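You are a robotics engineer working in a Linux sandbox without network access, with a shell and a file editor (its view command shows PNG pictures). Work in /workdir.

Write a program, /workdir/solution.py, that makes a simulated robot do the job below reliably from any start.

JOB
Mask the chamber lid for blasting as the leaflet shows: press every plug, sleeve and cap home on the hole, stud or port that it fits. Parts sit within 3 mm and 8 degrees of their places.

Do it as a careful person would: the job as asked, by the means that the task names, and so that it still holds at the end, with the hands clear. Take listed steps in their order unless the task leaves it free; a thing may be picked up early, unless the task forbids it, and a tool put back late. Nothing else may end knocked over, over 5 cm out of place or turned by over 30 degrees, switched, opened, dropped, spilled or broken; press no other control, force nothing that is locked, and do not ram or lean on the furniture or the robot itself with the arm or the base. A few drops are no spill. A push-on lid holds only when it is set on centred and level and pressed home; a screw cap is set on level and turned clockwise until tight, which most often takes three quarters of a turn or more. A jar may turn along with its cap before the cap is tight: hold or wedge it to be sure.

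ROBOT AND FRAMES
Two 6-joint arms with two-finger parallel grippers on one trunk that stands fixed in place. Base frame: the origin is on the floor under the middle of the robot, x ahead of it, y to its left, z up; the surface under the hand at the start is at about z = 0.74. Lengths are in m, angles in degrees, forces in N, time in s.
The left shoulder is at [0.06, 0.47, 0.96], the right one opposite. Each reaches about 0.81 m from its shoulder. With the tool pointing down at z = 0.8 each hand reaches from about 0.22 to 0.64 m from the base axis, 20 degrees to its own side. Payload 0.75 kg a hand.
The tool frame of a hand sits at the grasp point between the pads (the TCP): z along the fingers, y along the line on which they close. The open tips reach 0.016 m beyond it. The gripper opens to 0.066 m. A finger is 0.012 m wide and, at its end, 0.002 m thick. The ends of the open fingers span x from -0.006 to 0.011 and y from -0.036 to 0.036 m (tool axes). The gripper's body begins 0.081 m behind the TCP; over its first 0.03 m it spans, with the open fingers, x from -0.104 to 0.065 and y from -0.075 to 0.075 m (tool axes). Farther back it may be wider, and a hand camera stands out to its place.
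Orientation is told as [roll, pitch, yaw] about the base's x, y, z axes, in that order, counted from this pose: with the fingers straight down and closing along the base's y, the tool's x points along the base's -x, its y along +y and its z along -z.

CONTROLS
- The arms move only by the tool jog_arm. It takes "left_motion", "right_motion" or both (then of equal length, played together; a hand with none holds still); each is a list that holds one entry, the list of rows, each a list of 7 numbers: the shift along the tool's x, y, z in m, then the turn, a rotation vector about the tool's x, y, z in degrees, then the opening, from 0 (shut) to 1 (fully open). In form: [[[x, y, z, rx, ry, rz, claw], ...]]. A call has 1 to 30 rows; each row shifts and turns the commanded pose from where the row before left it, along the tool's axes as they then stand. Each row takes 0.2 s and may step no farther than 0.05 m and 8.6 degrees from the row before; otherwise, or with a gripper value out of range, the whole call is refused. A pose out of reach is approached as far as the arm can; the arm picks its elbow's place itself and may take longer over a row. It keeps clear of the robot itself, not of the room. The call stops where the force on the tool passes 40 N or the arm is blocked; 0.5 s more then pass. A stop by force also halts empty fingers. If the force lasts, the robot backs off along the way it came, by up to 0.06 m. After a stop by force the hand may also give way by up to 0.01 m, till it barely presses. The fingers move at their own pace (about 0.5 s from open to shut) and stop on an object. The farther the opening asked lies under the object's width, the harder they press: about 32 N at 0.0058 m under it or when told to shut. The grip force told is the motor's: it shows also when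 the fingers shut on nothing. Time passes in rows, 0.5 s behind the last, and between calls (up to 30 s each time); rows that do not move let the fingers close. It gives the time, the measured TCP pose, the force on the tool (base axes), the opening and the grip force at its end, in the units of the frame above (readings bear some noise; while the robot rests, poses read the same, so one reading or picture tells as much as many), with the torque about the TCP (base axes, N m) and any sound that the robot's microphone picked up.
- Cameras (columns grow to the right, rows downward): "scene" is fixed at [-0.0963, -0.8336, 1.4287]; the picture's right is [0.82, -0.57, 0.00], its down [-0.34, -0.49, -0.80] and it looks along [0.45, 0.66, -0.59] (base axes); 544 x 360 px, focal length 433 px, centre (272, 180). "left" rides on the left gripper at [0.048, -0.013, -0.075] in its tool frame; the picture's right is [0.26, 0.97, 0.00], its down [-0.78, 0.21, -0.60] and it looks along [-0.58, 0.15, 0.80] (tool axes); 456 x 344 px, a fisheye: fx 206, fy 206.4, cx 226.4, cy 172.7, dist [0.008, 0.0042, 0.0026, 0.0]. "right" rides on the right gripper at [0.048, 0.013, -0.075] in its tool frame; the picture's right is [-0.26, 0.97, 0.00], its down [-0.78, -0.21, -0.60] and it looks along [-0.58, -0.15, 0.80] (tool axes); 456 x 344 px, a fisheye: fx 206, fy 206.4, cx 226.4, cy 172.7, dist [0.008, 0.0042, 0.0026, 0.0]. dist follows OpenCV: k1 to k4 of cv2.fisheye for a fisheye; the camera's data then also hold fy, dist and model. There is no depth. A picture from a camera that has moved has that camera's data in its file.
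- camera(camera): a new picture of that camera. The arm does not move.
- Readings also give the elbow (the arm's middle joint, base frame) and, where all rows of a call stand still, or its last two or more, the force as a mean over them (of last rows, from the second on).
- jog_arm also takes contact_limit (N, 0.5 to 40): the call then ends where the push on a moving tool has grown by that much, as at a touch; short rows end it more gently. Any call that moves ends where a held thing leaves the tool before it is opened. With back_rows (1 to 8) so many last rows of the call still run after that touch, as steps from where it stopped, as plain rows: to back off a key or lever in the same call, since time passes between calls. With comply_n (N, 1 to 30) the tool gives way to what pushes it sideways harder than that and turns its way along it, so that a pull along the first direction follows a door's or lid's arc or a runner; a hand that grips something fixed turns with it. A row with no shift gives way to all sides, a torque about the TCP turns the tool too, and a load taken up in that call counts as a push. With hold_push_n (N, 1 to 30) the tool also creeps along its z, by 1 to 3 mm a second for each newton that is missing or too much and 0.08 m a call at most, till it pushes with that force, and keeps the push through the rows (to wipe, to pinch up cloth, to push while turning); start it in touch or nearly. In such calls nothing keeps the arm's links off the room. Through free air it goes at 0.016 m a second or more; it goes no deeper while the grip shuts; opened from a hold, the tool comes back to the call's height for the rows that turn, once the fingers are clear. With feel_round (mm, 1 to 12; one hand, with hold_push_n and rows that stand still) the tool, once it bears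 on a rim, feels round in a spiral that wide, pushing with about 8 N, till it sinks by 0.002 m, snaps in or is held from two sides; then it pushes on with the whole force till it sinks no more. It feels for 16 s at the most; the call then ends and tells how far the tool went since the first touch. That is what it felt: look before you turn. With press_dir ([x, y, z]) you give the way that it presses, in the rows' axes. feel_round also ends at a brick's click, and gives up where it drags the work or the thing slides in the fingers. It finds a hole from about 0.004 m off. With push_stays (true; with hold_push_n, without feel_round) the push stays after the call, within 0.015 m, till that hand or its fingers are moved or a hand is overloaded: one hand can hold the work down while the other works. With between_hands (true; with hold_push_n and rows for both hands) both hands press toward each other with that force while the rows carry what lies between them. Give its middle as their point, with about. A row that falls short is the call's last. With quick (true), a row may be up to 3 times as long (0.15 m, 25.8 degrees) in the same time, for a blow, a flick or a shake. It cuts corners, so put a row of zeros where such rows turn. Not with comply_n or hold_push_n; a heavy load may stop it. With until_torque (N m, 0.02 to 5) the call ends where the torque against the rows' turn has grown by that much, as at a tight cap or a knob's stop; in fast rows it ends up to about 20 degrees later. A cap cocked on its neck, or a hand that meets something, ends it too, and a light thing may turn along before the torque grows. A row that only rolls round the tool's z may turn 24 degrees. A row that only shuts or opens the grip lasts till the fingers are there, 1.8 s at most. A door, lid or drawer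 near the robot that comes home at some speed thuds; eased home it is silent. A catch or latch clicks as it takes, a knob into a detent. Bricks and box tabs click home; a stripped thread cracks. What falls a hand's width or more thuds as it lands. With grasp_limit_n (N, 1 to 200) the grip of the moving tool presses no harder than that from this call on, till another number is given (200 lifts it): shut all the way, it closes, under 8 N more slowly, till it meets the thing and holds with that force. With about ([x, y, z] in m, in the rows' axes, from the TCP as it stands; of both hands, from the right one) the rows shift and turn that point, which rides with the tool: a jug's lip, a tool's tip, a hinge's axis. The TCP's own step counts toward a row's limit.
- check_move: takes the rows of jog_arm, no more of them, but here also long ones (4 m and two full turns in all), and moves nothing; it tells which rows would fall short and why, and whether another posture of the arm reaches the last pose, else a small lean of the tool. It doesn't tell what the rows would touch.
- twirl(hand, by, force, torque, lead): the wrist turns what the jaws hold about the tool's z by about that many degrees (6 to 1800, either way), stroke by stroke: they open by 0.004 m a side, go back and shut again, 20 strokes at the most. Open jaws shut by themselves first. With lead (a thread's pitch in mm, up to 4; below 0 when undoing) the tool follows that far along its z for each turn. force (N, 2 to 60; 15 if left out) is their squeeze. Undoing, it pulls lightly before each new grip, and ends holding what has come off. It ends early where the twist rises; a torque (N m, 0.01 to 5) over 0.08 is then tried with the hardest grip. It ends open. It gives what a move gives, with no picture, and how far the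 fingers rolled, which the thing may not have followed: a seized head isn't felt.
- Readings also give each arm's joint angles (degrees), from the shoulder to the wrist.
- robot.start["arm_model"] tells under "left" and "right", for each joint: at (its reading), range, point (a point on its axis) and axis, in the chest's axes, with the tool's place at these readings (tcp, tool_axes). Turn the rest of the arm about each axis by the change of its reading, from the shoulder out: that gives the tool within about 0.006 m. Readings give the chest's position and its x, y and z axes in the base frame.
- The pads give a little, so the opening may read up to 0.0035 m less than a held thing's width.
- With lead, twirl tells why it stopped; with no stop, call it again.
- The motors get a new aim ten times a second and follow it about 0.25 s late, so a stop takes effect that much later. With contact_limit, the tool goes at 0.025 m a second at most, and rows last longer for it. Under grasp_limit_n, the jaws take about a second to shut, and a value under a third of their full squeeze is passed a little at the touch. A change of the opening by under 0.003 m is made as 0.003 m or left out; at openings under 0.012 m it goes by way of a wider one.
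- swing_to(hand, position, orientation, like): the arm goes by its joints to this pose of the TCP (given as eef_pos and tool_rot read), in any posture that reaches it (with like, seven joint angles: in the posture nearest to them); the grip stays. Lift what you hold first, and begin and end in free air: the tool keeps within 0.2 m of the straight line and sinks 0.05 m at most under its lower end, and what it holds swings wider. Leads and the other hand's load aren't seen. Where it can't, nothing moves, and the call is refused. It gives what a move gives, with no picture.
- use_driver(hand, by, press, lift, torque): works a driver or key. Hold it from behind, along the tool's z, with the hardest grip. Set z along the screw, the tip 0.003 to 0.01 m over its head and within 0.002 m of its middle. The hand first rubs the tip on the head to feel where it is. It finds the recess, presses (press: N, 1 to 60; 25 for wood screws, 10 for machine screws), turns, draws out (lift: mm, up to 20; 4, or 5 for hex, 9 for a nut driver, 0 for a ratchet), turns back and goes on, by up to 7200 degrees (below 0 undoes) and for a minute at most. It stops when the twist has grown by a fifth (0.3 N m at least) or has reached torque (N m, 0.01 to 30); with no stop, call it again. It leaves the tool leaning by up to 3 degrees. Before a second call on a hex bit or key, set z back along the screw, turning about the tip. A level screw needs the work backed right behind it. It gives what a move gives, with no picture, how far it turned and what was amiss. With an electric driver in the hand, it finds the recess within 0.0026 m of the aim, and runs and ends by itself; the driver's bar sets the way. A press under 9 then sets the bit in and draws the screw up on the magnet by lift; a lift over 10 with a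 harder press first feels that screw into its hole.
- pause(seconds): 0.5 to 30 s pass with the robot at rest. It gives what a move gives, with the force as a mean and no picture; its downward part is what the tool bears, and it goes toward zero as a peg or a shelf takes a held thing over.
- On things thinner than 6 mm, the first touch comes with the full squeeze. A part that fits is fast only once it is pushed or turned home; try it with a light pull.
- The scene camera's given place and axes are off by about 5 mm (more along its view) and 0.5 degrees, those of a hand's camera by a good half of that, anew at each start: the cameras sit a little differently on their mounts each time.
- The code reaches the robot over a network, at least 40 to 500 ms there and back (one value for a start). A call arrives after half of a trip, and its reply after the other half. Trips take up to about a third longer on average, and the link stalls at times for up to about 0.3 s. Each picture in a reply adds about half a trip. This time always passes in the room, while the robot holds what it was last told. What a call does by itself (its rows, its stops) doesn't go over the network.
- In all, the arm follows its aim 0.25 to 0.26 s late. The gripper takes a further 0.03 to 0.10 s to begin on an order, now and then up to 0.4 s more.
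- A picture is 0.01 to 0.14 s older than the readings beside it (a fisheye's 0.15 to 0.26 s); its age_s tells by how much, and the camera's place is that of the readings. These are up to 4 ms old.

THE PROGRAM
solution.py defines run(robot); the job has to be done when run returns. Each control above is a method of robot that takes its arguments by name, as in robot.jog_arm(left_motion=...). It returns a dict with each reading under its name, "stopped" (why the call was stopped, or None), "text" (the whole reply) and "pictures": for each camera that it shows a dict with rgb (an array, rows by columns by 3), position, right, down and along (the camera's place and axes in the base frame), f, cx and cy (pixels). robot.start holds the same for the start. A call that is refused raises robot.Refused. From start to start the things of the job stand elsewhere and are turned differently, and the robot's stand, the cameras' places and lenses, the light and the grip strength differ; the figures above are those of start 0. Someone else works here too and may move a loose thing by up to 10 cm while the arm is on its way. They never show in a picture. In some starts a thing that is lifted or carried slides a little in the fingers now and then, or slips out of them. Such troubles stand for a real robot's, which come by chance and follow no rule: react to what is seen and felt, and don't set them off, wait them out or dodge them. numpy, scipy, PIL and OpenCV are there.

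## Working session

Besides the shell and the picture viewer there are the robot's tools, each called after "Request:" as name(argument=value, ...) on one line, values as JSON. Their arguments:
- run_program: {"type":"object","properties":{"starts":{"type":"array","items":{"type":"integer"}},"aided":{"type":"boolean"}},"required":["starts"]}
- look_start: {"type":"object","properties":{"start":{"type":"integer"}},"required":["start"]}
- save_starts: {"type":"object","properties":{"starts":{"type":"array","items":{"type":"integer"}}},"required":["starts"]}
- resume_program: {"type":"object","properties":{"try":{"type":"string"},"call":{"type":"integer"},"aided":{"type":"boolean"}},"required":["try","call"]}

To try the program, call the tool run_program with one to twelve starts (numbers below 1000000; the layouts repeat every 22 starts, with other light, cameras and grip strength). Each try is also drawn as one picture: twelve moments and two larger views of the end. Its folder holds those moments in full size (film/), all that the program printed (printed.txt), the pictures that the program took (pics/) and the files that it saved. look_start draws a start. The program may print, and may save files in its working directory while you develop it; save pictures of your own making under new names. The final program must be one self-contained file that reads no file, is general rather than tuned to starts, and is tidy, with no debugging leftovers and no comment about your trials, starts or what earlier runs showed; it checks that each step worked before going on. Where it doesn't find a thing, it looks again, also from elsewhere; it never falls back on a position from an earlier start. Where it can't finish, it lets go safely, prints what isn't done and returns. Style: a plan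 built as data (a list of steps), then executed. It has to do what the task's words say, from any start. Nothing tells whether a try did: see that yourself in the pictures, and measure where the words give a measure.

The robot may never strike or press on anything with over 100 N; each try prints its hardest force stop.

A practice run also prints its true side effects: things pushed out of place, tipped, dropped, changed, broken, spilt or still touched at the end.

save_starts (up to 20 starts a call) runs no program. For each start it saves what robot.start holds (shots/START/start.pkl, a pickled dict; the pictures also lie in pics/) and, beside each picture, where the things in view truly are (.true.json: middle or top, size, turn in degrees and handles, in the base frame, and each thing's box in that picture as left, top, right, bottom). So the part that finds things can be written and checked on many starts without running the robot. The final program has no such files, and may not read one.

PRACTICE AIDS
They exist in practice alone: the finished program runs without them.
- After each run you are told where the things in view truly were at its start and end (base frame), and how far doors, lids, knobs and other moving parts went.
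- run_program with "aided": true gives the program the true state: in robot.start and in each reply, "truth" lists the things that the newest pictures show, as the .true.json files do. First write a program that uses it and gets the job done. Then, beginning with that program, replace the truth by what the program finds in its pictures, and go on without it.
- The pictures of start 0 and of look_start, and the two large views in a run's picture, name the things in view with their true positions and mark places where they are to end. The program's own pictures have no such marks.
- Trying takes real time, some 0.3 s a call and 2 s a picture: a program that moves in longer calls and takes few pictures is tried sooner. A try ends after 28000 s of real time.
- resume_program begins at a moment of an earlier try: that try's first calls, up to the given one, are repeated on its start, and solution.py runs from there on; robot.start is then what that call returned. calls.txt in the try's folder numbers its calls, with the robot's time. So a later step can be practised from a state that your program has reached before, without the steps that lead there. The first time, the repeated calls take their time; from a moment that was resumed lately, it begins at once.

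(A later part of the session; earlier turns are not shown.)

```bash
cd /workdir && cat src/40_arm.py src/38_space.py
```

```text
# ---------------------------------------------------------------- moving an arm

FULL_OPENING = 0.066
JOINT_STIFFNESS = np.array([43.0, 365.0, 345.0, 60.0, 170.0, 20.0])
PRESS_STIFFNESS = np.array([60.0, 245.0, 245.0, 40.0, 100.0, 30.0])
JOINT_FRICTION = np.array([0.29, 0.14, 0.2, 0.1, 0.1, 0.3]) * DEG
LOAD_FRICTION = np.array([0.0, 0.51, 0.42, 0.2, 0.5, 0.0])
JOINT_LOW = np.array([-170, -98, 24, -165, 14, -168]) * DEG
JOINT_HIGH = np.array([170, 70.2, 165, 165, 121, 168]) * DEG
PARKED = np.array([0, -20, 110, 0, 90, 0]) * DEG
ROLL = np.eye(6)[5]
EASE = np.array([0.3, 0.2, 0.3, 0.7, 0.7, 0.0]) ** 2
ROOMY = 16 * MM
ASTRAY = 9 * MM
GAZE = 16 * DEG
STAND_CORNER = np.array([0.13, 0.81])
HAND_BALLS = np.array([[0, -30, -70, 102], [0, 30, -70, 102], [-100, 0, -120, 70], [-40, -60, -120, 70],
                       [-40, 60, -120, 70], [0, 0, -200, 102], [0, 0, -20, 88]]) * MM


def clear_of_robot(side, q):
    """Whether the hand keeps the distance from the stand and from its own arm's foot that the robot asks for."""
    T = forward(side, q)
    balls = HAND_BALLS[:, :3] @ T[..., :3, :3].swapaxes(-1, -2) + T[..., None, :3, 3]
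    stand = np.linalg.norm(np.maximum(balls[..., ::2] - STAND_CORNER, 0), axis=-1)
    foot = balls - SHOULDER[side]
    foot[..., 2] = np.maximum(foot[..., 2], 0)
    return (np.minimum(stand, np.linalg.norm(foot, axis=-1) - 0.065) > HAND_BALLS[:, 3] + 6 * MM).all(-1)


class Arm:
    """One arm. Its joints lag behind their aims by sag and friction, which every move allows for.

    `snaps` counts the parts heard going home; `pops` lists where the hand was when one was heard coming loose.
    """

    def __init__(self, robot, side, calibration):
        self.robot, self.side, self.calibration = robot, side, calibration
        self.claw = 1.0
        self.load = None
        self.snaps = 0
        self.pops = []
        self.learned = np.zeros((2, 6))
        self.note(robot.start)
        self.reset_aim()

    def note(self, reply):
        """Takes the joint angles from a reply, refined by its finer reading of the tool's pose."""
        side = self.side
        turn = Rotation.from_euler("xyz", reply[f"{side}_tool_rot"], degrees=True).as_matrix()
        read = frame(turn, reply[f"{side}_eef_pos"]) @ TOOL_DOWN
        q = np.array(reply[f"{side}_joint angles"])[[0, 1, 3, 4, 5, 6]] * DEG * JOINT_SENSE[side]
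        T = forward(side, q)
        miss = np.r_[read[:3, 3] - T[:3, 3], rotvec(read[:3, :3] @ T[:3, :3].T)]
        spread = np.r_[[0.12 * MM] * 3, [0.05 * DEG] * 3]
        J = jacobian(side, q) / spread[:, None]
        self.q = q + np.linalg.solve(J.T @ J + np.eye(6) / (0.04 * DEG) ** 2, J.T @ (miss / spread))
        self.opening = reply[f"{side}_opening"]
        self.force = np.array(reply[f"{side}_ft_force"])
        self.torques = jacobian(side, self.q).T @ np.r_[self.force, reply[f"{side}_moment"]]
        self.reply = reply
        self.snaps += self.heard("snap")

    def heard(self, sound):
        return any("heard" in line and sound in line for line in self.reply["text"].splitlines())

    @property
    def offsets(self):
        return self.calibration.offsets(self.side)

    @property
    def pose(self):
        return self.calibration.tool(self.side, self.q)

    @property
    def parked(self):
        return abs(self.q - PARKED).max() < 5 * DEG

    def joints(self, T):
        """The joint readings at which the tool truly has these frames; NaN where it can't."""
        q = joints_for(self.side, T) - self.offsets
        allowed = ((q > JOINT_LOW) & (q < JOINT_HIGH)).all(-1) & clear_of_robot(self.side, q)
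        return np.where(allowed[..., None], q, np.nan)

    def lag(self, q, ways):
        """Readings minus aims for joints that slide these ways (from -1 to 1)."""
        sag = gravity_torque(self.side, q) / JOINT_STIFFNESS
        learned = (self.learned[0] * (1 - ways) + self.learned[1] * (1 + ways)) / 2
        return sag - ways * (JOINT_FRICTION + LOAD_FRICTION * abs(sag)) + learned

    def reset_aim(self):
        """Gives the robot an absolute aim at the present place, since a stop or a jolt makes it shift its aim."""
        self.aim = self.q - self.lag(self.q, np.zeros(6))
        T = forward(self.side, self.aim)
        like = np.insert(self.aim * JOINT_SENSE[self.side] / DEG, 2, 0.0)
        angles = Rotation.from_matrix((T @ TOOL_DOWN)[:3, :3]).as_euler("xyz", degrees=True)
        try:
            self.note(self.robot.swing_to(hand=self.side, position=T[:3, 3].tolist(), orientation=angles.tolist(),
                                          like=like.tolist()))
        except self.robot.Refused:
            self.aim = self.q

    def play(self, aims, still=0, **options):
        """Leads the aim through these joint angles in rows that the robot accepts; tells whether it got through."""
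        rows = []
        for aim in aims:
            count = 1
            while True:
                frames = forward(self.side, np.linspace(self.aim, aim, count + 1))
                steps = np.array([untwist(step) for step in inverse(frames[:-1]) @ frames[1:]])
                size = max(np.linalg.norm(steps[:, 3:], axis=1).max() / 0.045,
                           np.linalg.norm(steps[:, :3], axis=1).max() / (8.2 * DEG),
                           abs(aim - self.aim).max() / count / (12 * DEG))
                if size <= 1:
                    break
                count = int(count * size) + 1
            rows += [[*step[3:], *(step[:3] / DEG), self.claw] for step in steps]
            self.aim = aim
        rows += [[0] * 6 + [self.claw]] * still
        for first in range(0, len(rows), 30):
            part, before = [[float(value) for value in row] for row in rows[first:first + 30]], self.pose
            self.note(self.robot.jog_arm(**{f"{self.side}_motion": [part]}, **options))
            if self.heard("pop"):
                self.pops.append(min(before[:3, 3], self.pose[:3, 3], key=lambda place: place[2]))
            if self.reply["stopped"] or "out of reach" in self.reply["text"]:
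                self.reset_aim()
                return False
        return True

    def follow(self, path, still=0, free=True, beyond=0.0):
        """Moves through these joint readings, first taking up the joints' slack; in free air it learns the lag.

        The aims lie `beyond` those that would do in free air.
        """
        ways = [np.zeros(6)]
        for step in np.diff(np.vstack([self.q, path]), axis=0):
            ways.append(np.clip(ways[-1] + step / (0.15 * DEG), -1, 1))
        aims = [q - self.lag(q, way) for q, way in zip(path, ways[1:])]
        # The controller ignores tiny changes of its aim; a slight roll of the wrist makes it take them up.
        aims[-1:] = [aims[-1] + 1.2 * DEG * ROLL, aims[-1]]
        through = self.play(np.array([self.q - self.lag(self.q, 0.8 * ways[1]), *aims]) + beyond, still)
        if through and free:
            miss = self.q - path[-1]
            if np.linalg.norm(jacobian(self.side, self.q)[:3] @ miss) > ASTRAY and np.linalg.norm(self.force) < 7:
                self.reset_aim()
                return self.follow(np.linspace(self.q, path[-1], 4)[1:], still, False)
            self.learned += 0.45 * np.clip(miss, -0.5 * DEG, 0.5 * DEG) * [ways[-1] < -0.9, ways[-1] > 0.9]
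            self.learned = np.clip(self.learned, -0.7 * DEG, 0.7 * DEG)
        return through

    def paths_to(self, goal):
        """Paths to these joint readings: straight or arched, then by the joints alone, then drawn in."""
        start, end = (self.calibration.tool(self.side, q)[:3, 3] for q in (self.q, goal))
        for style, heights in (("line", (0, 0.02, 0.04, 0.07, 0.1, 0.14)), ("joints", (0, 0.04, 0.08, 0.15)),
                               ("drawn in", (0.1, 0.2, 0.3))):
            for height in heights:
                count = int(max(abs(goal - self.q).max() / (8 * DEG), (np.linalg.norm(end - start) + 2 * height) / 0.03))
                share = (1 - np.cos(np.linspace(0, np.pi, 2 * count + 5)))[1:, None] / 2
                arch = height * (4 * share * (1 - share)) ** 0.6
                path = self.q + share * (goal - self.q)
                if style == "line":
                    tools = self.calibration.tool(self.side, path)
                    tools[:, :3, 3] = start + share * (end - start) + arch * EZ
                    path = self.joints(tools)
                elif style == "joints":
                    path[:, 1:2] -= arch / 0.5
                else:
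                    path[:, 1:3] += arch / 0.3 * (PARKED - path)[:, 1:3]
                smooth = abs(np.diff(np.vstack([self.q, path]), axis=0)).max() < 20 * DEG
                if smooth and clear_of_robot(self.side, path[2:-2]).all():
                    yield path

    def room(self, space, q):
        opening, load = (self.opening, self.load.skin) if self.load else (self.claw * FULL_OPENING, None)
        return space.arm_gap(self.side, q + self.offsets, opening, ROOMY, load)

    def go(self, goal, space, still=0):
        """Travels to these joint readings by the first path that leaves room enough."""
        if not np.isfinite(goal).all():
            return False
        ends = self.room(space, np.array([self.q, goal]))
        best = (-np.inf, None)
        for path in self.paths_to(goal):
            spare = self.room(space, path).min() - ends.min()
            best = max(best, (spare, path), key=lambda item: item[0])
            if spare > -2 * MM:
                break
        if best[0] + ends.min() < min(ends.min() - 2 * MM, 3 * MM):
            return False
        return self.follow(best[1][1::2], still)

    def slide(self, T, free=True, still=0):
        """Moves the tool straight to a frame close by."""
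        start = self.pose
        turn, shift = rotvec(start[:3, :3].T @ T[:3, :3]), T[:3, 3] - start[:3, 3]
        count = int(min(np.linalg.norm(shift) / (3 * MM), 5)) + 1
        shares = np.sin(np.linspace(0, np.pi / 2, count + 1))[1:]
        frames = np.array([shifted(start @ frame(rot(share * turn)), share * shift) for share in shares])
        path = joints_for(self.side, frames) - self.offsets
        return bool(abs(path - self.q).max() < 50 * DEG) and self.follow(path, still, free)

    def settle(self, T, point, tolerance, tries=6):
        """Nudges the tool, mostly by the wrist, till a point on it lies as it would at T, within `tolerance`.

        `tolerance` is a matrix that takes a miss to a length of 1 at the limit.
        """
        for attempt in range(tries):
            miss = apply(T, point) - apply(self.pose, point)
            if np.linalg.norm(tolerance @ miss) < 1 + 0.15 * attempt:
                return True
            if np.linalg.norm(self.force) > 15:
                break
            if np.linalg.norm(miss) > 4 * MM:
                self.slide(T)
            else:
                J = tolerance @ jacobian(self.side, self.q + self.offsets, point)[:3] * DEG
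                step = EASE * (J.T @ np.linalg.solve((J * EASE) @ J.T + 0.1 * np.eye(3), tolerance @ miss))
                self.follow([self.q + step * DEG])
        return np.linalg.norm(tolerance @ (apply(T, point) - apply(self.pose, point))) < 2.5

    def bear(self, point, force, radius=0.0, centre=None):
        """Leads the aim so that the tool bears this force at a point, and no side load.

        With a radius, the point meanwhile spirals out that far from a centre and in again.
        """
        up, J = unit(force), jacobian(self.side, self.q + self.offsets, point)[:3]
        if not radius:
            aim = self.aim + 0.8 * (self.torques - J.T @ force) / PRESS_STIFFNESS
            return self.play([aim + DEG * ROLL, aim], 1)
        shift = np.zeros(3) if centre is None else centre - apply(self.pose, point)
        radii = radius * np.interp(np.arange(24), (0, 8, 16, 23), (0.2, 1, 1, 0))
        shifts = shift - (shift @ up) * up + radii[:, None] * np.tile(circle(1, 8), (3, 1)) @ turn_onto(EZ, up).T
        path = self.q + shifts @ np.linalg.solve((J * EASE) @ J.T, J * EASE)
        flutter = np.outer(np.r_[np.arange(24) % 2, 0, 0], 1.2 * DEG * ROLL)
        return self.follow(path, 1, False, flutter - J.T @ force / PRESS_STIFFNESS)

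    def drag(self, tools, weight):
        """Takes the tool through these frames, bearing down with about this force on what it meets."""
        path = joints_for(self.side, tools) - self.offsets
        beyond = -jacobian(self.side, self.q + self.offsets)[2] * weight / PRESS_STIFFNESS
        return self.follow(np.vstack([np.linspace(*pair, 3)[1:] for pair in zip(path, path[1:])]), 1, False, beyond)

    def relax(self):
        return self.play([self.q - self.lag(self.q, np.zeros(6))], 1)

    def set_jaws(self, opening):
        self.claw = float(np.clip(opening / FULL_OPENING, 0, 1))
        self.play([], 3)

    def look(self):
        picture = Picture(self.robot.camera(camera=self.side)["pictures"][self.side])
        picture.taken = self.side, self.q
        picture.pose = self.calibration.camera(*picture.taken)
        picture.hide(apply(self.pose, finger_skins(self.opening)))
        return picture

    def viewpoints(self, space, target, distance, tilts=(8, 22, 36, 50)):
        """Joint readings from which the camera sees a point, the ways from it to the camera, and their drawbacks."""
        azimuth, tilt, roll = (a.ravel() * DEG for a in np.meshgrid(np.arange(0, 360, 20), tilts, np.arange(0, 360, 30)))
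        cameras = shifted(spun(EZ, azimuth) @ spun(EY, tilt) @ frame(rot(np.pi * EX), distance * EZ)
                          @ spun(EZ, roll) @ spun(EX, -GAZE), target)
        tools = cameras @ inverse(CAMERA_MOUNT[self.side])
        q, eyes = self.joints(tools), cameras[:, :3, 3]
        good = np.flatnonzero(np.isfinite(q[:, 0]) & ~space.blocks(eyes, target + 0.06 * (eyes - target)))
        good = good[self.room(space, q[good]) > 0.8 * ROOMY]
        return q[good], unit(eyes[good] - target), strain(q[good]) + (1 + tools[good, 2, 2]) ** 2 * 4


# ---------------------------------------------------------------- room for the hand

PAD_MIDDLE, FINGER_TIP = 3.7 * MM, 15.7 * MM
FINGER = np.array([[15.7, -1.3, 8.7, 0, 2], [0, -6.3, 12, 1.2, 9], [-20, -14, 18.5, 2.7, 18],
                   [-48, -27, 28, 5, 27], [-72, -23, 23, 6, 31]]) * MM
HAND_BLOCKS = np.array([[[-74, -26, 14, -75, -40], [-100, -40, 25, -75, -40]],
                        [[-74, -26, 14, 40, 75], [-100, -40, 25, 40, 75]],
                        [[-74, -27, 27, -40, 40], [-100, -40, 27, -40, 40]],
                        [[-70, 38, 56, -24, 24], [-85, 27, 64, -24, 24]],
                        [[-102, -106, -96, -24, 24], [-120, -112, -55, -24, 24]],
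                        [[-120, -112, -40, -24, 24], [-136, -85, -40, -24, 24]],
                        [[-100, -40, 22, -26, 26], [-160, -40, 22, -26, 26]],
                        [[-160, -28, 28, -28, 28], [-230, -28, 28, -28, 28]]]) * MM
FOREARM_BLOCKS = np.array([[[z, -28, 28, -28, 28], [z - 70, -28, 28, -28, 28]] for z in (0, -70, -140)]) * MM


def skin(block):
    """Points on the surface of a block that is given by its two ends, each as (z, x from, x to, y from, y to)."""
    steps = np.linspace(0, 1, 5)
    grid = np.array([p for p in itertools.product(steps, repeat=3) if 0 in p or 1 in p])
    z, x0, x1, y0, y1 = (block[0] + grid[:, 2:] * (block[1] - block[0])).T
    return np.stack([x0 + grid[:, 0] * (x1 - x0), y0 + grid[:, 1] * (y1 - y0), z], 1)


def finger_skins(opening):
    return np.array([(skin(FINGER[k:k + 2]) + opening / 2 * EY) * [1, sense, 1]
                     for k in range(len(FINGER) - 1) for sense in (1, -1)])


BODY_SKINS, FOREARM_SKINS = (np.array([skin(block) for block in blocks]) for blocks in (HAND_BLOCKS, FOREARM_BLOCKS))
HAND_MARGINS = np.r_[np.repeat([0.5, 1.5, 2.5, 3], 2), [4] * len(HAND_BLOCKS)] * MM


def box_distance(points, half, corner):
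    """Signed distance to boxes whose upright edges are rounded by `corner`."""
    over = abs(points) - half
    x, y, z = over[..., 0] + corner, over[..., 1] + corner, over[..., 2]
    flat = np.hypot(np.maximum(x, 0), np.maximum(y, 0)) + np.minimum(np.maximum(x, y), 0) - corner
    return np.hypot(np.maximum(flat, 0), np.maximum(z, 0)) + np.minimum(np.maximum(flat, z), 0)


def post(T, half_x, half_y, low, high, corner=0.0):
    """A solid along the z axis of T: its frame, half size and corner radius."""
    return T @ frame(None, (low + high) / 2 * EZ), np.array([half_x, half_y, (high - low) / 2]), corner


def pillar(T, radius, low, high):
    return post(T, radius, radius, low, high, radius)


def corners_of(T, half, corner):
    """Points whose convex hull is this solid."""
    rim = np.sign(circle(1, 14) + [1e-6, 1e-6, 0]) * (half - corner) + circle(corner, 14)
    return apply(T, np.vstack([rim + half * EZ, rim - half * EZ]))


def piece_solids(kind, T):
    return [post(T, *piece.max(0)[:2], piece[:, 2].min(), piece[:, 2].max(), piece[:, 0].max() * kind.round)
            for piece in kind.pieces]


def lid_solids(lid, seats):
    solids = [post(lid, *LID_HALF, -LID_HEIGHT, 0, LID_CORNER), post(lid, 0.062, 0.138, -LID_HEIGHT, -0.026)]
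    for seat in seats:
        mouth = lid @ seat.mouth
        if seat.kind is SLEEVE:
            solids.append(pillar(mouth, 0.004, -seat.sink, 0))
        elif seat.kind is SLOT_PLUG:
            solids.append(post(mouth, 0.01, 0.022, -0.012, 0))
        elif seat.sink:
            solids.append(pillar(mouth, seat.rings[-1][0], -0.045, 0))
        if seat.filled:
            solids += piece_solids(seat.kind, lid @ seat.home)
    return solids


class Space:
    """Solids that the arm keeps clear of."""

    def __init__(self, solids):
        poses, self.half, self.corner = (np.array(column) for column in zip(*solids))
        self.back = inverse(poses)

    def distance(self, points):
        """From each point to the nearest solid."""
        local = np.einsum("sij,...j->...si", self.back[:, :3, :3], points) + self.back[:, :3, 3]
        return box_distance(local, self.half, self.corner).min(-1)

    def blocks(self, eyes, points, margin=0.0):
        """Whether the solids, taken as boxes grown by the margin, cut the lines from the eyes to the points."""
        start, end = (np.einsum("sij,...j->...si", self.back[:, :3, :3], p) + self.back[:, :3, 3] for p in (eyes, points))
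        first, second = ((sense * (self.half + margin) - start) / (end - start + 1e-12) for sense in (1, -1))
        enter, leave = np.minimum(first, second).max(-1), np.maximum(first, second).min(-1)
        return ((enter < leave) & (enter < 1) & (leave > 0)).any(-1)

    def gap(self, frames, skins, margins, enough):
        """For each frame, the least room beyond their margins that the skins have, up to `enough`."""
        least = np.full(len(frames), enough)
        if not len(frames):
            return least
        middles = skins.mean(1)
        reach = np.linalg.norm(skins - middles[:, None], axis=2).max(1) + margins + enough
        centres = middles @ frames[:, :3, :3].swapaxes(1, 2) + frames[:, None, :3, 3]
        low, high = centres.min((0, 1)), centres.max((0, 1))
        near = box_distance(self.back[:, :3] @ np.r_[(low + high) / 2, 1], self.half, self.corner)
        for s in np.flatnonzero(near < np.linalg.norm(high - low) / 2 + reach.max()):
            f, k = np.nonzero(box_distance(apply(self.back[s], centres), self.half[s], self.corner[s]) < reach)
            local = self.back[s] @ frames[f]
            points = skins[k] @ local[:, :3, :3].swapaxes(1, 2) + local[:, None, :3, 3]
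            np.minimum.at(least, f, box_distance(points, self.half[s], self.corner[s]).min(1) - margins[k])
        return least

    def arm_gap(self, side, q, opening, enough, load=None):
        """The room round the forearm, the hand and its load (a skin) at each of these true joint angles."""
        frames = chain(side, q)
        skins, margins = np.vstack([finger_skins(opening), BODY_SKINS]), HAND_MARGINS
        if load is not None:
            skins, margins = np.vstack([skins, load[None]]), np.r_[margins, 0]
        return np.minimum(self.gap(frames[-1], skins, margins, enough),
                          self.gap(frames[4], FOREARM_SKINS, np.full(len(FOREARM_SKINS), 6 * MM), enough))


LEAFLET_HALF, LEAFLET_LEAN = 0.21, 26 * DEG
BAR_HEIGHT = 0.014
BARS_HALF = (np.array([0.015, 0.091]), np.array([0.017, 0.0755]))
BENCH = post(np.eye(4), 2, 2, 0, BENCH_Z)


def leaflet_marks():
    """Marks along the foot and the lower sides of the leaning card, whose frame lies in the middle of its foot."""
    along = np.linspace(-LEAFLET_HALF + 0.01, LEAFLET_HALF - 0.01, 40)
    rows = [(x, y, height, weight / 160) for y in along
            for x, height, weight in ((-0.006, 0, -1), (-0.014, 0, -1), (0.006, 0.012, 1), (0.015, 0.03, 1))]
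    rows += [(height * np.tan(LEAFLET_LEAN), sense * (LEAFLET_HALF + out), height, -np.sign(out) / 32)
             for height in (0.012, 0.03, 0.06, 0.1) for sense in (1, -1) for out in (-0.014, -0.006, 0.006, 0.014)]
    return np.array(rows)


def leaflet_solid(foot):
    """The card and the room behind it."""
    return post(foot @ spun(EY, LEAFLET_LEAN) @ frame(None, 0.09 * EX), 0.095, LEAFLET_HALF + 0.008, 0, 0.305)
```

```bash
cd /workdir && cat src/45_world.py src/60_survey.py
```

```text
# ---------------------------------------------------------------- what lies on the bench

WORK_HALF_WIDTH = 0.56
ROUGH_TURNS = np.arange(-24, 25, 2) * DEG
LID_MARKS = plate_marks(LID_HALF, LID_HEIGHT, 0.028)
WALL_MARKS = np.array([(x, y, height, weight / 80) for y in np.linspace(-0.18, 0.18, 40)
                       for x, height, weight in ((-0.008, 0, -1), (-0.02, 0, -1), (0, 0.012, 1), (0, 0.03, 1))])


def find_lid(pictures):
    """The lid's rough frame, from a search over the whole bench."""
    foot, _ = spot(pictures, LID_MARKS, (0.5, 0), (0.25, 0.5), ROUGH_TURNS)
    return shifted(foot, LID_HEIGHT * EZ)


@dataclass(eq=False)
class Part:
    """A loose part. `distance` is that of the nearest view of it, `hole` the seat that it stands in, if any.

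    `hollow` is the evidence that a sleeve's open end is the one that its frame takes for it;
    `tried` are the tool's frames in which it could not be got hold of.
    """
    kind: Kind
    pose: np.ndarray
    distance: float
    hole: Seat = None
    propped: bool = False
    hollow: float = 0.0
    failures: int = 0
    tried: tuple = ()

    @property
    def middle(self):
        return apply(self.pose, self.kind.middle)

    @property
    def usual(self):
        """Whether the part rests in the commonest way of its kind."""
        return abs(self.pose[2, 2] - np.cos(self.kind.rests[0][1] * DEG)) < 0.2

    def move(self, pose):
        """Takes a newly measured frame; a sleeve or cap keeps what is known of its ends."""
        alike = pose[:3, 2] @ self.pose[:3, 2]
        self.pose = pose @ self.kind.end_for_end if self.kind in (SLEEVE, *CAPS) and alike < -0.5 else pose
        self.hollow *= abs(alike) > 0.8


def cover(picture, kind, poses, slack):
    """For each pose, how well the part's silhouette covers its colour (1 at best) when slid by up to `slack`."""
    middle = apply(poses[0], kind.middle)
    scale = picture.focal[0] / picture.range_to(middle)
    margin, size = int(slack * scale) + 1, int(1.25 * np.linalg.norm(kind.half) * scale) + 4
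    corner = picture.project(middle).round() - size
    pixels = corner + np.moveaxis(np.mgrid[-margin:2 * size + margin, -margin:2 * size + margin][::-1], 0, -1)
    seen = picture.shows(pixels)
    colour = (picture.sample(picture.score(kind.colour), pixels) * seen).astype(np.float32)
    found = []
    for pose in poses:
        mask = np.zeros((2 * size, 2 * size), np.uint8)
        for piece in kind.pieces:
            corners = (16 * (picture.project(apply(pose, piece)) - corner)).astype(np.int32)
            cv2.fillConvexPoly(mask, cv2.convexHull(corners), 1, shift=4)
        halo = cv2.dilate(mask, np.ones((3, 3)), iterations=int(4 * MM * scale) + 1).astype(np.float32)
        both, own, near = (cv2.matchTemplate(image.astype(np.float32), shape.astype(np.float32), cv2.TM_CCORR)
                           for image, shape in ((colour, mask), (seen, mask), (colour, halo)))
        scores = both / np.maximum(own + near - both, 0.4 * mask.sum() + 1)
        row, column = np.unravel_index(scores.argmax(), scores.shape)
        found.append((float(scores.max()), picture.project(middle) + (column - margin, row - margin)))
    return found


def fit_lying(picture, kind, guess, propped=False):
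    """Fits a part that rests on something level, or is propped up; gives its frame and how well it agrees (0 to 1)."""
    tilt, rise = (10, 6) if propped else (1, 1)
    spread = spread_about(guess, frame(None, apply(guess, kind.middle)), (tilt, tilt, 12), (6, 6, rise))
    pose, share = fit_part([picture], kind, guess, spread, (4, 3, 2, 2))
    return pose, min(share + 0.15, cover(picture, kind, [pose], 0)[0][0])


def recognise(picture, kind, pixel, level, propped=False):
    """Tries every way for a part to lie, or be propped up, at this pixel; gives the best frame and how well it agrees."""
    poses = []
    for rest in itertools.product((0,) if kind.round else (0, -30, 30), range(10, 180, 20)) if propped else kind.rests:
        height = apply(kind.resting(rest, 0, np.zeros(3)), kind.middle)[2]
        place = picture.on_level(pixel, level + height) - height * EZ
        turns = (0,) if kind.round and rest[1] % 180 == 0 else range(0, 360, 15)
        poses += [kind.resting(rest, turn * DEG, place) for turn in turns]
    fits = []
    for (_, centre), pose in sorted(zip(cover(picture, kind, poses, 7 * MM), poses), key=lambda item: -item[0][0])[:3]:
        middle = apply(pose, kind.middle)
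        fits.append(fit_lying(picture, kind, shifted(pose, picture.on_level(centre, middle[2]) - middle), propped))
    return max(fits, key=lambda item: item[1])


class World:
    """All that is known of the lid, the things that stand round it and the loose parts."""

    def __init__(self, lid, leaflet):
        self.calibration = Calibration(lid)
        self.seats = lid_seats()
        self.leaflet = leaflet
        self.wall = []
        self.bars = []
        self.parts = []
        self.mat = np.zeros((0, 3))

    @property
    def lid(self):
        return self.calibration.lid()

    def loose(self, kind):
        return [part for part in self.parts if part.kind is kind]

    def lacks(self, kind):
        """Whether fewer loose parts of a kind are known for sure than there are bare seats for them."""
        bare = [seat for seat in self.seats if seat.kind is kind and not seat.filled]
        return sum(np.isfinite(part.distance) for part in self.loose(kind)) < len(bare)

    def fixtures(self):
        return [leaflet_solid(self.leaflet), *self.wall, *lid_solids(self.lid, self.seats),
                *(post(bar, *half, 0, BAR_HEIGHT) for bar, half in self.bars)]

    def things(self, without=None):
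        loose = [solid for part in self.parts if part is not without for solid in piece_solids(part.kind, part.pose)]
        return self.fixtures() + loose

    def space(self, without=None):
        return Space([BENCH, *self.things(without)])

    def free_spots(self, without=None):
        """Roomy places on the mat: one handy for each arm, and one that both arms reach."""
        room = np.minimum(Space(self.things(without)).distance(self.mat + 6 * MM * EZ), 0.08)
        room -= 0.03 * np.linalg.norm(self.mat - self.lid[:3, 3], axis=1)
        reach = np.array([np.linalg.norm((self.mat - SHOULDER[side])[:, :2], axis=1) for side in SIDES])
        return [self.mat[np.argmax(room - drawback)]
                for drawback in (*(0.15 * abs(reach - 0.44)), 0.6 * np.maximum(reach.max(0) - 0.54, 0))]

    def read_lid(self, arm, picture):
        """Improves the calibration by this picture; gives the lid's frame as the picture shows it, or None."""
        guess, spread = self.calibration.expect(arm.side, arm.q)
        doubt = np.sqrt(np.trace(spread[3:, 3:]) + 0.01 * np.trace(spread[:3, :3]))
        reaches = (14, 10, 7, 5, 3, 2)[0 if doubt > 12 * MM else 1 if doubt > 2 * MM else 3:]
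        if doubt > 12 * MM:
            turns = rotvec(self.lid[:3, :3])[2] + np.arange(-10, 11, 2) * DEG
            foot, _ = spot([picture], LID_MARKS, self.lid[:2, 3], (0.06, 0.06), turns, 0.003)
            guess = inverse(picture.pose) @ shifted(foot, LID_HEIGHT * EZ)
        edges = lid_edges(self.seats)
        clear = ~Space(lid_solids(np.eye(4), self.seats)[2:]).blocks(inverse(guess)[:3, 3], edges[0], -1 * MM)
        T, information, share = fit_lid(picture, [column[clear] for column in edges], guess, 4 * spread, reaches)
        if share < (0.42 if doubt > 4 * MM else 0.3):
            return None
        self.calibration.add(arm.side, arm.q, T, information)
        picture.pose = self.calibration.camera(arm.side, arm.q)
        return picture.pose @ T

    def read_fixtures(self, pictures):
        """Finds the mat, the leaflet, the wall and the two bars."""
        grid = apply(self.lid, np.moveaxis(np.mgrid[-0.3:0.2:0.01, -0.5:0.5:0.01, 0:1], 0, -1)[:, :, 0]) * [1, 1, 0]
        mat = (mosaic(pictures, grid + BENCH_Z * EZ) < -0.3).astype(np.uint8)
        mat = cv2.erode(cv2.morphologyEx(cv2.medianBlur(mat, 3), cv2.MORPH_CLOSE, np.ones((9, 9))), np.ones((11, 11)))
        self.mat = grid[mat > 0] + BENCH_Z * EZ
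        turn = rotvec(self.lid[:3, :3])[2]
        self.leaflet, _ = spot(pictures, leaflet_marks(), self.leaflet[:2, 3], (0.06, 0.08),
                               turn + np.arange(-16, 17) * DEG, 0.003)
        wall, score = spot(pictures, WALL_MARKS, apply(self.lid, [0.33, 0.25, 0])[:2], (0.17, 0),
                           turn + np.arange(-10, 11) * DEG)
        self.wall = [post(wall @ frame(None, 0.1 * EX), 0.105, 1.5, 0, 0.6)] * (score > 0.9)
        for half, sense in zip(BARS_HALF, (1, -1)):
            bar, score = spot(pictures, plate_marks(half, BAR_HEIGHT, 0.012), apply(self.lid, [-0.05, sense * 0.31, 0])[:2],
                              (0.16, 0.14), np.arange(-90, 90, 2) * DEG, 0.002)
            self.bars += [(bar, half)] * (score > 1.1)

    def read_parts(self, picture):
        """Adds the parts that this picture shows on the mat, refits those that it shows better, and drops those gone."""
        fixtures = Space(self.fixtures())
        self.parts = [part for part in self.parts if not self._is_gone(picture, part)]
        for kind in KINDS:
            for pixel in self._patches(picture, kind, fixtures):
                self._take_in(picture, kind, pixel)

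    def read_strays(self, picture):
        """Looks for missing parts also on and against the lid and the bars, in whatever way they may lie."""
        for kind in KINDS:
            if self.lacks(kind) and kind is not SLEEVE:
                known = [self.lid @ seat.home for seat in self.seats if seat.kind is kind and seat.filled]
                known += [part.pose for part in self.loose(kind) if np.isfinite(part.distance)]
                solids = [solid for pose in known for solid in piece_solids(kind, pose)]
                for pixel in self._patches(picture, kind, Space([leaflet_solid(self.leaflet), *self.wall, *solids])):
                    self._take_in_stray(picture, kind, pixel)

    def read_sleeve_on_lid(self, pictures):
        """Looks for a sleeve that has fallen on the lid, where only its outline tells it from the pale metal."""
        solids, options = lid_solids(self.lid, self.seats)[2:], []
        for picture in pictures:
            picture.hide([corners_of(T, half - 2 * MM, max(corner - 2 * MM, 0)) for T, half, corner in solids])
        flat = np.moveaxis(np.mgrid[-80:81, -130:131, 0:1], 0, -1)[:, :, 0] * MM
        free = Space(solids).distance(apply(self.lid, flat + 7 * MM * EZ)) > 4 * MM
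        free &= (abs(flat[..., :2]) < LID_HALF).all(2)
        for rest, height, turns in zip(SLEEVE.rests, (8 * MM, 26 * MM), (range(0, 180, 10), (0,))):
            edges = grey_edges(pictures, apply(self.lid, flat + height * EZ))
            for turn in turns:
                pose, shape = SLEEVE.resting(rest, turn * DEG, np.zeros(3)), np.zeros((41, 41), np.float32)
                corners = 16 * (20 + 0.95 * apply(pose, SLEEVE.points)[:, 1::-1] / MM)
                cv2.fillConvexPoly(shape, cv2.convexHull(corners.astype(np.int32)), 1, shift=4)
                rim = np.gradient(shape)
                scores = free * sum(cv2.filter2D(a, -1, b) for a, b in zip(edges, rim)) / np.hypot(*rim).sum()
                options.append((scores.max(), self.lid @ shifted(pose, flat.reshape(-1, 3)[scores.argmax()])))
        score, pose = max(options, key=lambda option: option[0])
        if score > 0.2:
            self.parts.append(Part(SLEEVE, pose, 0.2))

    def _patches(self, picture, kind, ignored):
        """The middles of the patches that have the colour and about the size of this kind, apart from some solids."""
        pixels = np.argwhere((picture.score(kind.colour) > 0.5) & (picture.hidden == 0))[:, ::-1]
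        places = picture.on_level(pixels, BENCH_Z + 6 * MM)
        near = (picture.range_to(places) < 0.42) & (abs(apply(inverse(self.lid), places)[:, 1]) < WORK_HALF_WIDTH)
        pixels = pixels[near][~ignored.blocks(picture.pose[:3, 3], places[near], 1.5 * MM)]
        mask = np.zeros_like(picture.hidden)
        mask[pixels[:, 1], pixels[:, 0]] = 1
        count, labels, stats, centres = cv2.connectedComponentsWithStats(
            cv2.morphologyEx(mask, cv2.MORPH_OPEN, np.ones((3, 3))))
        areas = stats[:, cv2.CC_STAT_AREA] * (picture.range_to(picture.on_level(centres, BENCH_Z + 8 * MM))
                                              / picture.focal[0]) ** 2
        small, middling, large = np.sort(2 * kind.half)
        low, high = HUES.get(kind.colour, (-np.inf, np.inf))
        return [centres[k] for k in range(1, count) if 0.3 * small * middling < areas[k] < 2.6 * middling * large
                and low < np.percentile(hue_of(picture.smooth[labels == k]), 12) < high]

    def _is_gone(self, picture, part):
        pixels = picture.project(part.middle + 0.4 * (apply(part.pose, part.kind.points[::7]) - part.middle))
        return (not part.hole and picture.range_to(part.middle) < 0.3 and picture.shows(pixels).all()
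                and not self.space(part).blocks(picture.pose[:3, 3], part.middle, 3 * MM)
                and picture.sample(picture.score(part.kind.colour), pixels[None]).max() < 0.3)

    def _take_in(self, picture, kind, pixel):
        place = picture.on_level(pixel, BENCH_Z + 8 * MM)
        distance, size, eye = picture.range_to(place), np.linalg.norm(kind.half), picture.pose[:3, 3]
        if any(part.kind is kind and np.linalg.norm(part.middle - place) < size / 2 and part.distance < distance
               for part in self.parts):
            return
        pose, quality = recognise(picture, kind, pixel, BENCH_Z)
        fixtures, points, middle = Space(self.fixtures()), apply(pose, kind.points), apply(pose, kind.middle)
        whole = (picture.shows(picture.project(points)) & ~fixtures.blocks(eye, points)).mean()
        ring = np.r_[middle[:2], BENCH_Z] + circle(size + 12 * MM, 24)
        ring = picture.project(ring[~fixtures.blocks(eye, ring, 2 * MM)])
        on_mat = (picture.sample(picture.paleness[0], ring[None])[0] < -0.3)[picture.shows(ring)] if len(ring) else []
        if quality < 0.62 or whole < 0.7 or fixtures.distance(points).min() < -3 * MM:
            return
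        if len(on_mat) < 4 or on_mat.mean() < 0.5:
            return
        if kind is SLEEVE and (len(on_mat) < 8 or on_mat.mean() < 0.72 or whole < 0.9):
            return
        found = Part(kind, pose, distance + 0.5 * max(0.85 - quality, 0) + 0.6 * (1 - whole))
        found.distance += 0.06 * (not found.usual)
        self._list(found)

    def _take_in_stray(self, picture, kind, pixel):
        fixtures, level, options = Space(self.fixtures()), BENCH_Z, []
        for top, half in [*((shifted(bar, BAR_HEIGHT * EZ), half) for bar, half in self.bars), (self.lid, LID_HALF)]:
            if (abs(apply(inverse(top), picture.on_level(pixel, top[2, 3] + 8 * MM))[:2]) < half + 3 * MM).all():
                level = top[2, 3]
        place = picture.on_level(pixel, level + 8 * MM)
        distance = picture.range_to(place)
        picture.screen(fixtures, place, np.linalg.norm(kind.half))
        for seat in self.seats:
            pose = self.lid @ seat.home @ frame(None, 2 * MM * EZ)
            middle = apply(pose, kind.proud.middle)
            if seat.takes(kind) and not seat.filled and np.linalg.norm(picture.on_level(pixel, middle[2]) - middle) < 9 * MM:
                options.append((fit_lying(picture, kind.proud, pose)[1] + 0.1, Part(kind, pose, distance, seat)))
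        for propped in (False, True):
            pose, quality = recognise(picture, kind, pixel, level, propped)
            points = apply(pose, kind.points)
            if -9 * MM < fixtures.distance(points).min() < 0.03 and picture.shows(picture.project(points)).mean() > 0.55:
                options.append((quality - 0.08 * propped, Part(kind, pose, distance + 0.1, propped=propped)))
        quality, found = max(options, key=lambda option: option[0], default=(0, None))
        if quality > 0.62:
            self._list(found)

    def _list(self, found):
        twins = [part for part in self.parts if part.kind is found.kind
                 and np.linalg.norm(part.middle - found.middle) < 1.1 * np.linalg.norm(part.kind.half)]
        if not twins:
            self.parts.append(found)
        elif found.distance < twins[0].distance and not twins[0].hole:
            twins[0].move(found.pose)
            twins[0].distance, twins[0].hole, twins[0].propped = found.distance, found.hole, found.propped


# ---------------------------------------------------------------- looking round

class Trouble(Exception):
    """A step did not work."""


class Lookout:
    """Moves the hands' cameras round the bench and keeps the world up to date."""

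    def __init__(self, robot):
        self.robot = robot
        self.chance = np.random.default_rng(0)
        self.vain_searches = 0
        self.pictures = [Picture(data, (0.5 if name == "scene" else 4) * DEG)
                         for name, data in robot.start["pictures"].items()]
        lid = find_lid(self.pictures)
        leaflet, _ = spot(self.pictures, leaflet_marks(), lid[:2, 3] + (0.15, 0), (0.15, 0.55), ROUGH_TURNS)
        self.world = World(lid, leaflet)
        self.arms = {side: Arm(robot, side, self.world.calibration) for side in SIDES}

    def use(self, side):
        """Parks the other arm and gives this one."""
        for arm in self.arms.values():
            if arm.side != side and not arm.parked:
                arm.go(PARKED, self.world.space())
        return self.arms[side]

    def view(self, target, distances, dislike, sides=SIDES):
        """Takes a picture of a point from the viewpoint that is least awkward and least disliked."""
        space, options = self.world.space(), []
        for side, (rank, distance) in itertools.product(sides, enumerate(distances)):
            arm = self.arms[side]
            q, ways, costs = arm.viewpoints(space, target, distance)
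            costs += rank + dislike(q, ways) + 0.15 * np.linalg.norm(q - arm.q, axis=1)
            options += [(costs[k], side, q[k]) for k in np.argsort(costs)[:3]]
        for _, side, q in sorted(options, key=lambda option: option[0])[:4]:
            arm = self.use(side)
            arm.claw = 1.0
            if arm.go(q, space, still=1):
                return arm, arm.look()
        return None, None

    def slantness(self, q, ways):
        """A dislike of slant views, a little different each time."""
        return 3 * (1 - ways[:, 2]) + 0.6 * self.chance.random(len(q))

    def calibrate(self, side):
        """Looks at the lid in postures as different as may be, which shows how the arm truly stands."""
        postures, misses, taken = [], [], 0

        def sameness(q, ways):
            apart = [np.linalg.norm((q - other)[:, 3:] * [1, 1.5, 0.5], axis=1) for other in postures]
            return 4 * np.exp(-np.min(apart, 0) / (40 * DEG)) if apart else 3 * (1 - ways[:, 2])

        for _ in range(12):
            distances = (0.19, 0.24, 0.3, 0.36) if taken else (0.26, 0.32, 0.38)
            arm, picture = self.view(self.world.lid[:3, 3], distances, sameness, [side])
            if arm is None:
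                break
            postures.append(arm.q)
            if self.world.read_lid(arm, picture) is not None:
                self.pictures.append(picture)
                taken += 1
            elif not self.world.calibration.views:
                misses.append(picture)
                self.world.calibration.restart(find_lid(self.pictures + misses))
            if taken == 6:
                break
        for picture in self.pictures[3:]:
            picture.pose = self.world.calibration.camera(*picture.taken)
        if taken < 3:
            raise Trouble(f"the {side} hand's camera does not find the lid")

    def sweep(self, side=None):
        """Yields new pictures of those parts of the bench that the pictures so far show badly."""
        world, given_up = self.world, []
        grid = apply(world.lid, [(x, y, 8 * MM - LID_HEIGHT) for x in np.arange(-0.24, 0.25, 0.03)
                                 for y in np.arange(-0.51, 0.52, 0.03)])
        fixtures = Space(world.fixtures())
        grid = grid[(fixtures.distance(grid) > 8 * MM) & (grid[:, 0] > 0.22) & (grid[:, 0] < 0.76)]
        grid = grid[~fixtures.blocks(grid + 0.4 * EZ, grid)]
        if side:
            grid = grid[(grid[:, 1] - world.lid[1, 3] / 2) * np.sign(SHOULDER[side][1]) > 0]
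        while True:
            unseen = np.ones(len(grid), bool)
            for picture in self.pictures:
                around = picture.project(grid[:, None] + circle(0.02, 4))
                unseen &= ~((picture.range_to(grid) < 0.33) & picture.shows(around).all(1) & (picture.doubt < DEG)
                            & ~fixtures.blocks(picture.pose[:3, 3], grid, 4 * MM))
            for place in given_up:
                unseen &= np.linalg.norm(grid - place, axis=1) > 0.08
            if unseen.sum() < 3:
                return
            left = grid[unseen]
            target = left[np.exp(-((left[:, None] - left) ** 2).sum(2) / 0.12 ** 2).sum(1).argmax()]
            given_up.append(target)
            arm, picture = self.view(target, (0.22, 0.29), self.slantness, [side] if side else SIDES)
            if arm:
                self.pictures.append(picture)
                yield picture

    def survey(self):
        for side in SIDES:
            self.calibrate(side)
            list(self.sweep(side))
        list(self.sweep())
        self.world.calibration.pin()
        self.world.read_fixtures(self.pictures)
        del self.pictures[:3]
        while self.pictures:
            self.world.read_parts(self.pictures.pop(0))

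    def view_from_above(self, place):
        return self.view(place, (0.18, 0.23, 0.29), self.slantness)[1]

    def review(self, place):
        """Looks at a place afresh, and forgets the doubtful parts that don't show there."""
        picture = self.view_from_above(place)
        if picture:
            self.world.read_parts(picture)
            self.world.read_strays(picture)
        self.world.parts = [part for part in self.world.parts if np.isfinite(part.distance)]

    def search(self, kind):
        """Looks for one more part of this kind on the lid and over the whole bench."""
        world, known, self.pictures = self.world, len(self.world.loose(kind)), []
        places = apply(world.lid, [0.07 * EY, -0.07 * EY])
        for picture in filter(None, itertools.chain(map(self.view_from_above, places), self.sweep())):
            world.read_parts(picture)
            world.read_strays(picture)
            if len(world.loose(kind)) > known:
                return
        if kind is SLEEVE:
            world.read_sleeve_on_lid(list(filter(None, map(self.view_from_above, np.linspace(*places, 8)))))
        if len(world.loose(kind)) <= known:
            self.vain_searches += 1
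            raise Trouble(f"a {kind.name} is nowhere to be seen")

    def check_ends(self, sleeve):
        """Looks at a lying sleeve's ends in turn till it is clear which of them is open."""
        for sense in (1, -1, 1, -1):
            if abs(sleeve.hollow) > 1.5:
                break
            inward = sense * sleeve.pose[:3, 2]
            _, picture = self.view(sleeve.middle, (0.14, 0.18),
                                   lambda q, ways: 8 * (1 + ways @ inward) + self.chance.random(len(q)))
            if not picture or not self.in_sight(sleeve, picture):
                continue
            self.refit(sleeve, [picture])
            for sign, end in ((1, sleeve.pose), (-1, sleeve.pose @ SLEEVE.end_for_end)):
                darkness = bore_darkness(picture, end)
                if darkness is not None and not self.world.space(sleeve).blocks(picture.pose[:3, 3], end[:3, 3], 2 * MM):
                    sleeve.hollow += sign * (2 if darkness > 0.22 else -1 if darkness < 0.08 else 0)
        if sleeve.hollow < 0:
            sleeve.pose, sleeve.hollow = sleeve.pose @ SLEEVE.end_for_end, -sleeve.hollow

    def in_sight(self, part, picture):
        """Masks what stands before a part in a picture; tells whether enough of the part stands out in it."""
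        if part.kind is SLEEVE and part.middle[2] > self.world.lid[2, 3]:
            return False
        kind = part.kind.proud if part.hole else part.kind
        picture.screen(Space(self.world.things(part)), apply(part.pose, kind.middle), np.linalg.norm(kind.half))
        return picture.shows(picture.project(apply(part.pose, kind.points))).mean() > 0.4

    def check_standing(self, part, picture):
        """Makes sure that a part has not fallen off the seat that it was left on."""
        if self.in_sight(part, picture):
            poses = [part.pose @ frame(None, height * MM * EZ) for height in (1, 4, 7)]
            if max(score for score, _ in cover(picture, part.kind.proud, poses, 1.5 * MM)) < 0.45:
                part.distance, part.hole = np.inf, None
                raise Trouble(f"a {part.kind.name} does not stand on its seat")

    def refit(self, part, pictures):
        """Measures a part anew in close pictures; gives the turn about the upright and the shift that this makes.

        Where the first picture has shown it, a later one that shows it badly, in the hand's shadow, changes nothing.
        """
        kind = part.kind.proud if part.hole else part.kind
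        guesses, middle = [part.pose], apply(part.pose, kind.middle)
        if len(pictures) == 1:
            (_, centre), = cover(pictures[0], kind, guesses, 10 * MM)
            guesses.append(shifted(part.pose, pictures[0].on_level(centre, middle[2]) - middle))
        spreads = [spread_about(part.pose, frame(None, middle), (tilt, tilt, 10), (5, 5, rise))
                   for tilt, rise in ((1.5, 1), (8, 5) if part.propped else (1.5, 0.1))]
        fits = [fit_part(pictures, kind, *start, (7, 5, 3, 2, 2)) for start in itertools.product(guesses, spreads)]
        leeway = (30 if part.propped else 7) * MM
        pose, share = max(fits, key=lambda fit: fit[1] - ((apply(fit[0], kind.middle) - middle)[2] / leeway) ** 2)
        if share < 0.5 or cover(pictures[-1], kind, [pose], 0)[0][0] < 0.4:
            if len(pictures) > 1:
                return np.eye(4)
            part.distance, part.hole = np.inf, None
            raise Trouble(f"a {kind.name} is not as it was seen")
        change = spun(EZ, rotvec(pose[:3, :3] @ part.pose[:3, :3].T)[2])
        change = shifted(change, apply(pose, kind.hold * EZ) - apply(change @ part.pose, kind.hold * EZ))
        part.pose = pose if part.propped else change @ part.pose
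        if part.kind in CAPS and abs(part.pose[2, 2]) > 0.95 and len(pictures) == 1:
            self.check_side(part, pictures[0])
        return change

    def check_side(self, cap, picture):
        """Makes sure which side of a flat-lying cap is up."""
        shadow = lip_shadow(picture, cap.kind, cap.middle)
        if shadow is not None and (shadow > 0.32 if cap.usual else shadow < 0.2):
            cap.pose = cap.pose @ cap.kind.end_for_end
            raise Trouble(f"a {cap.kind.name} lies the other way up")
```

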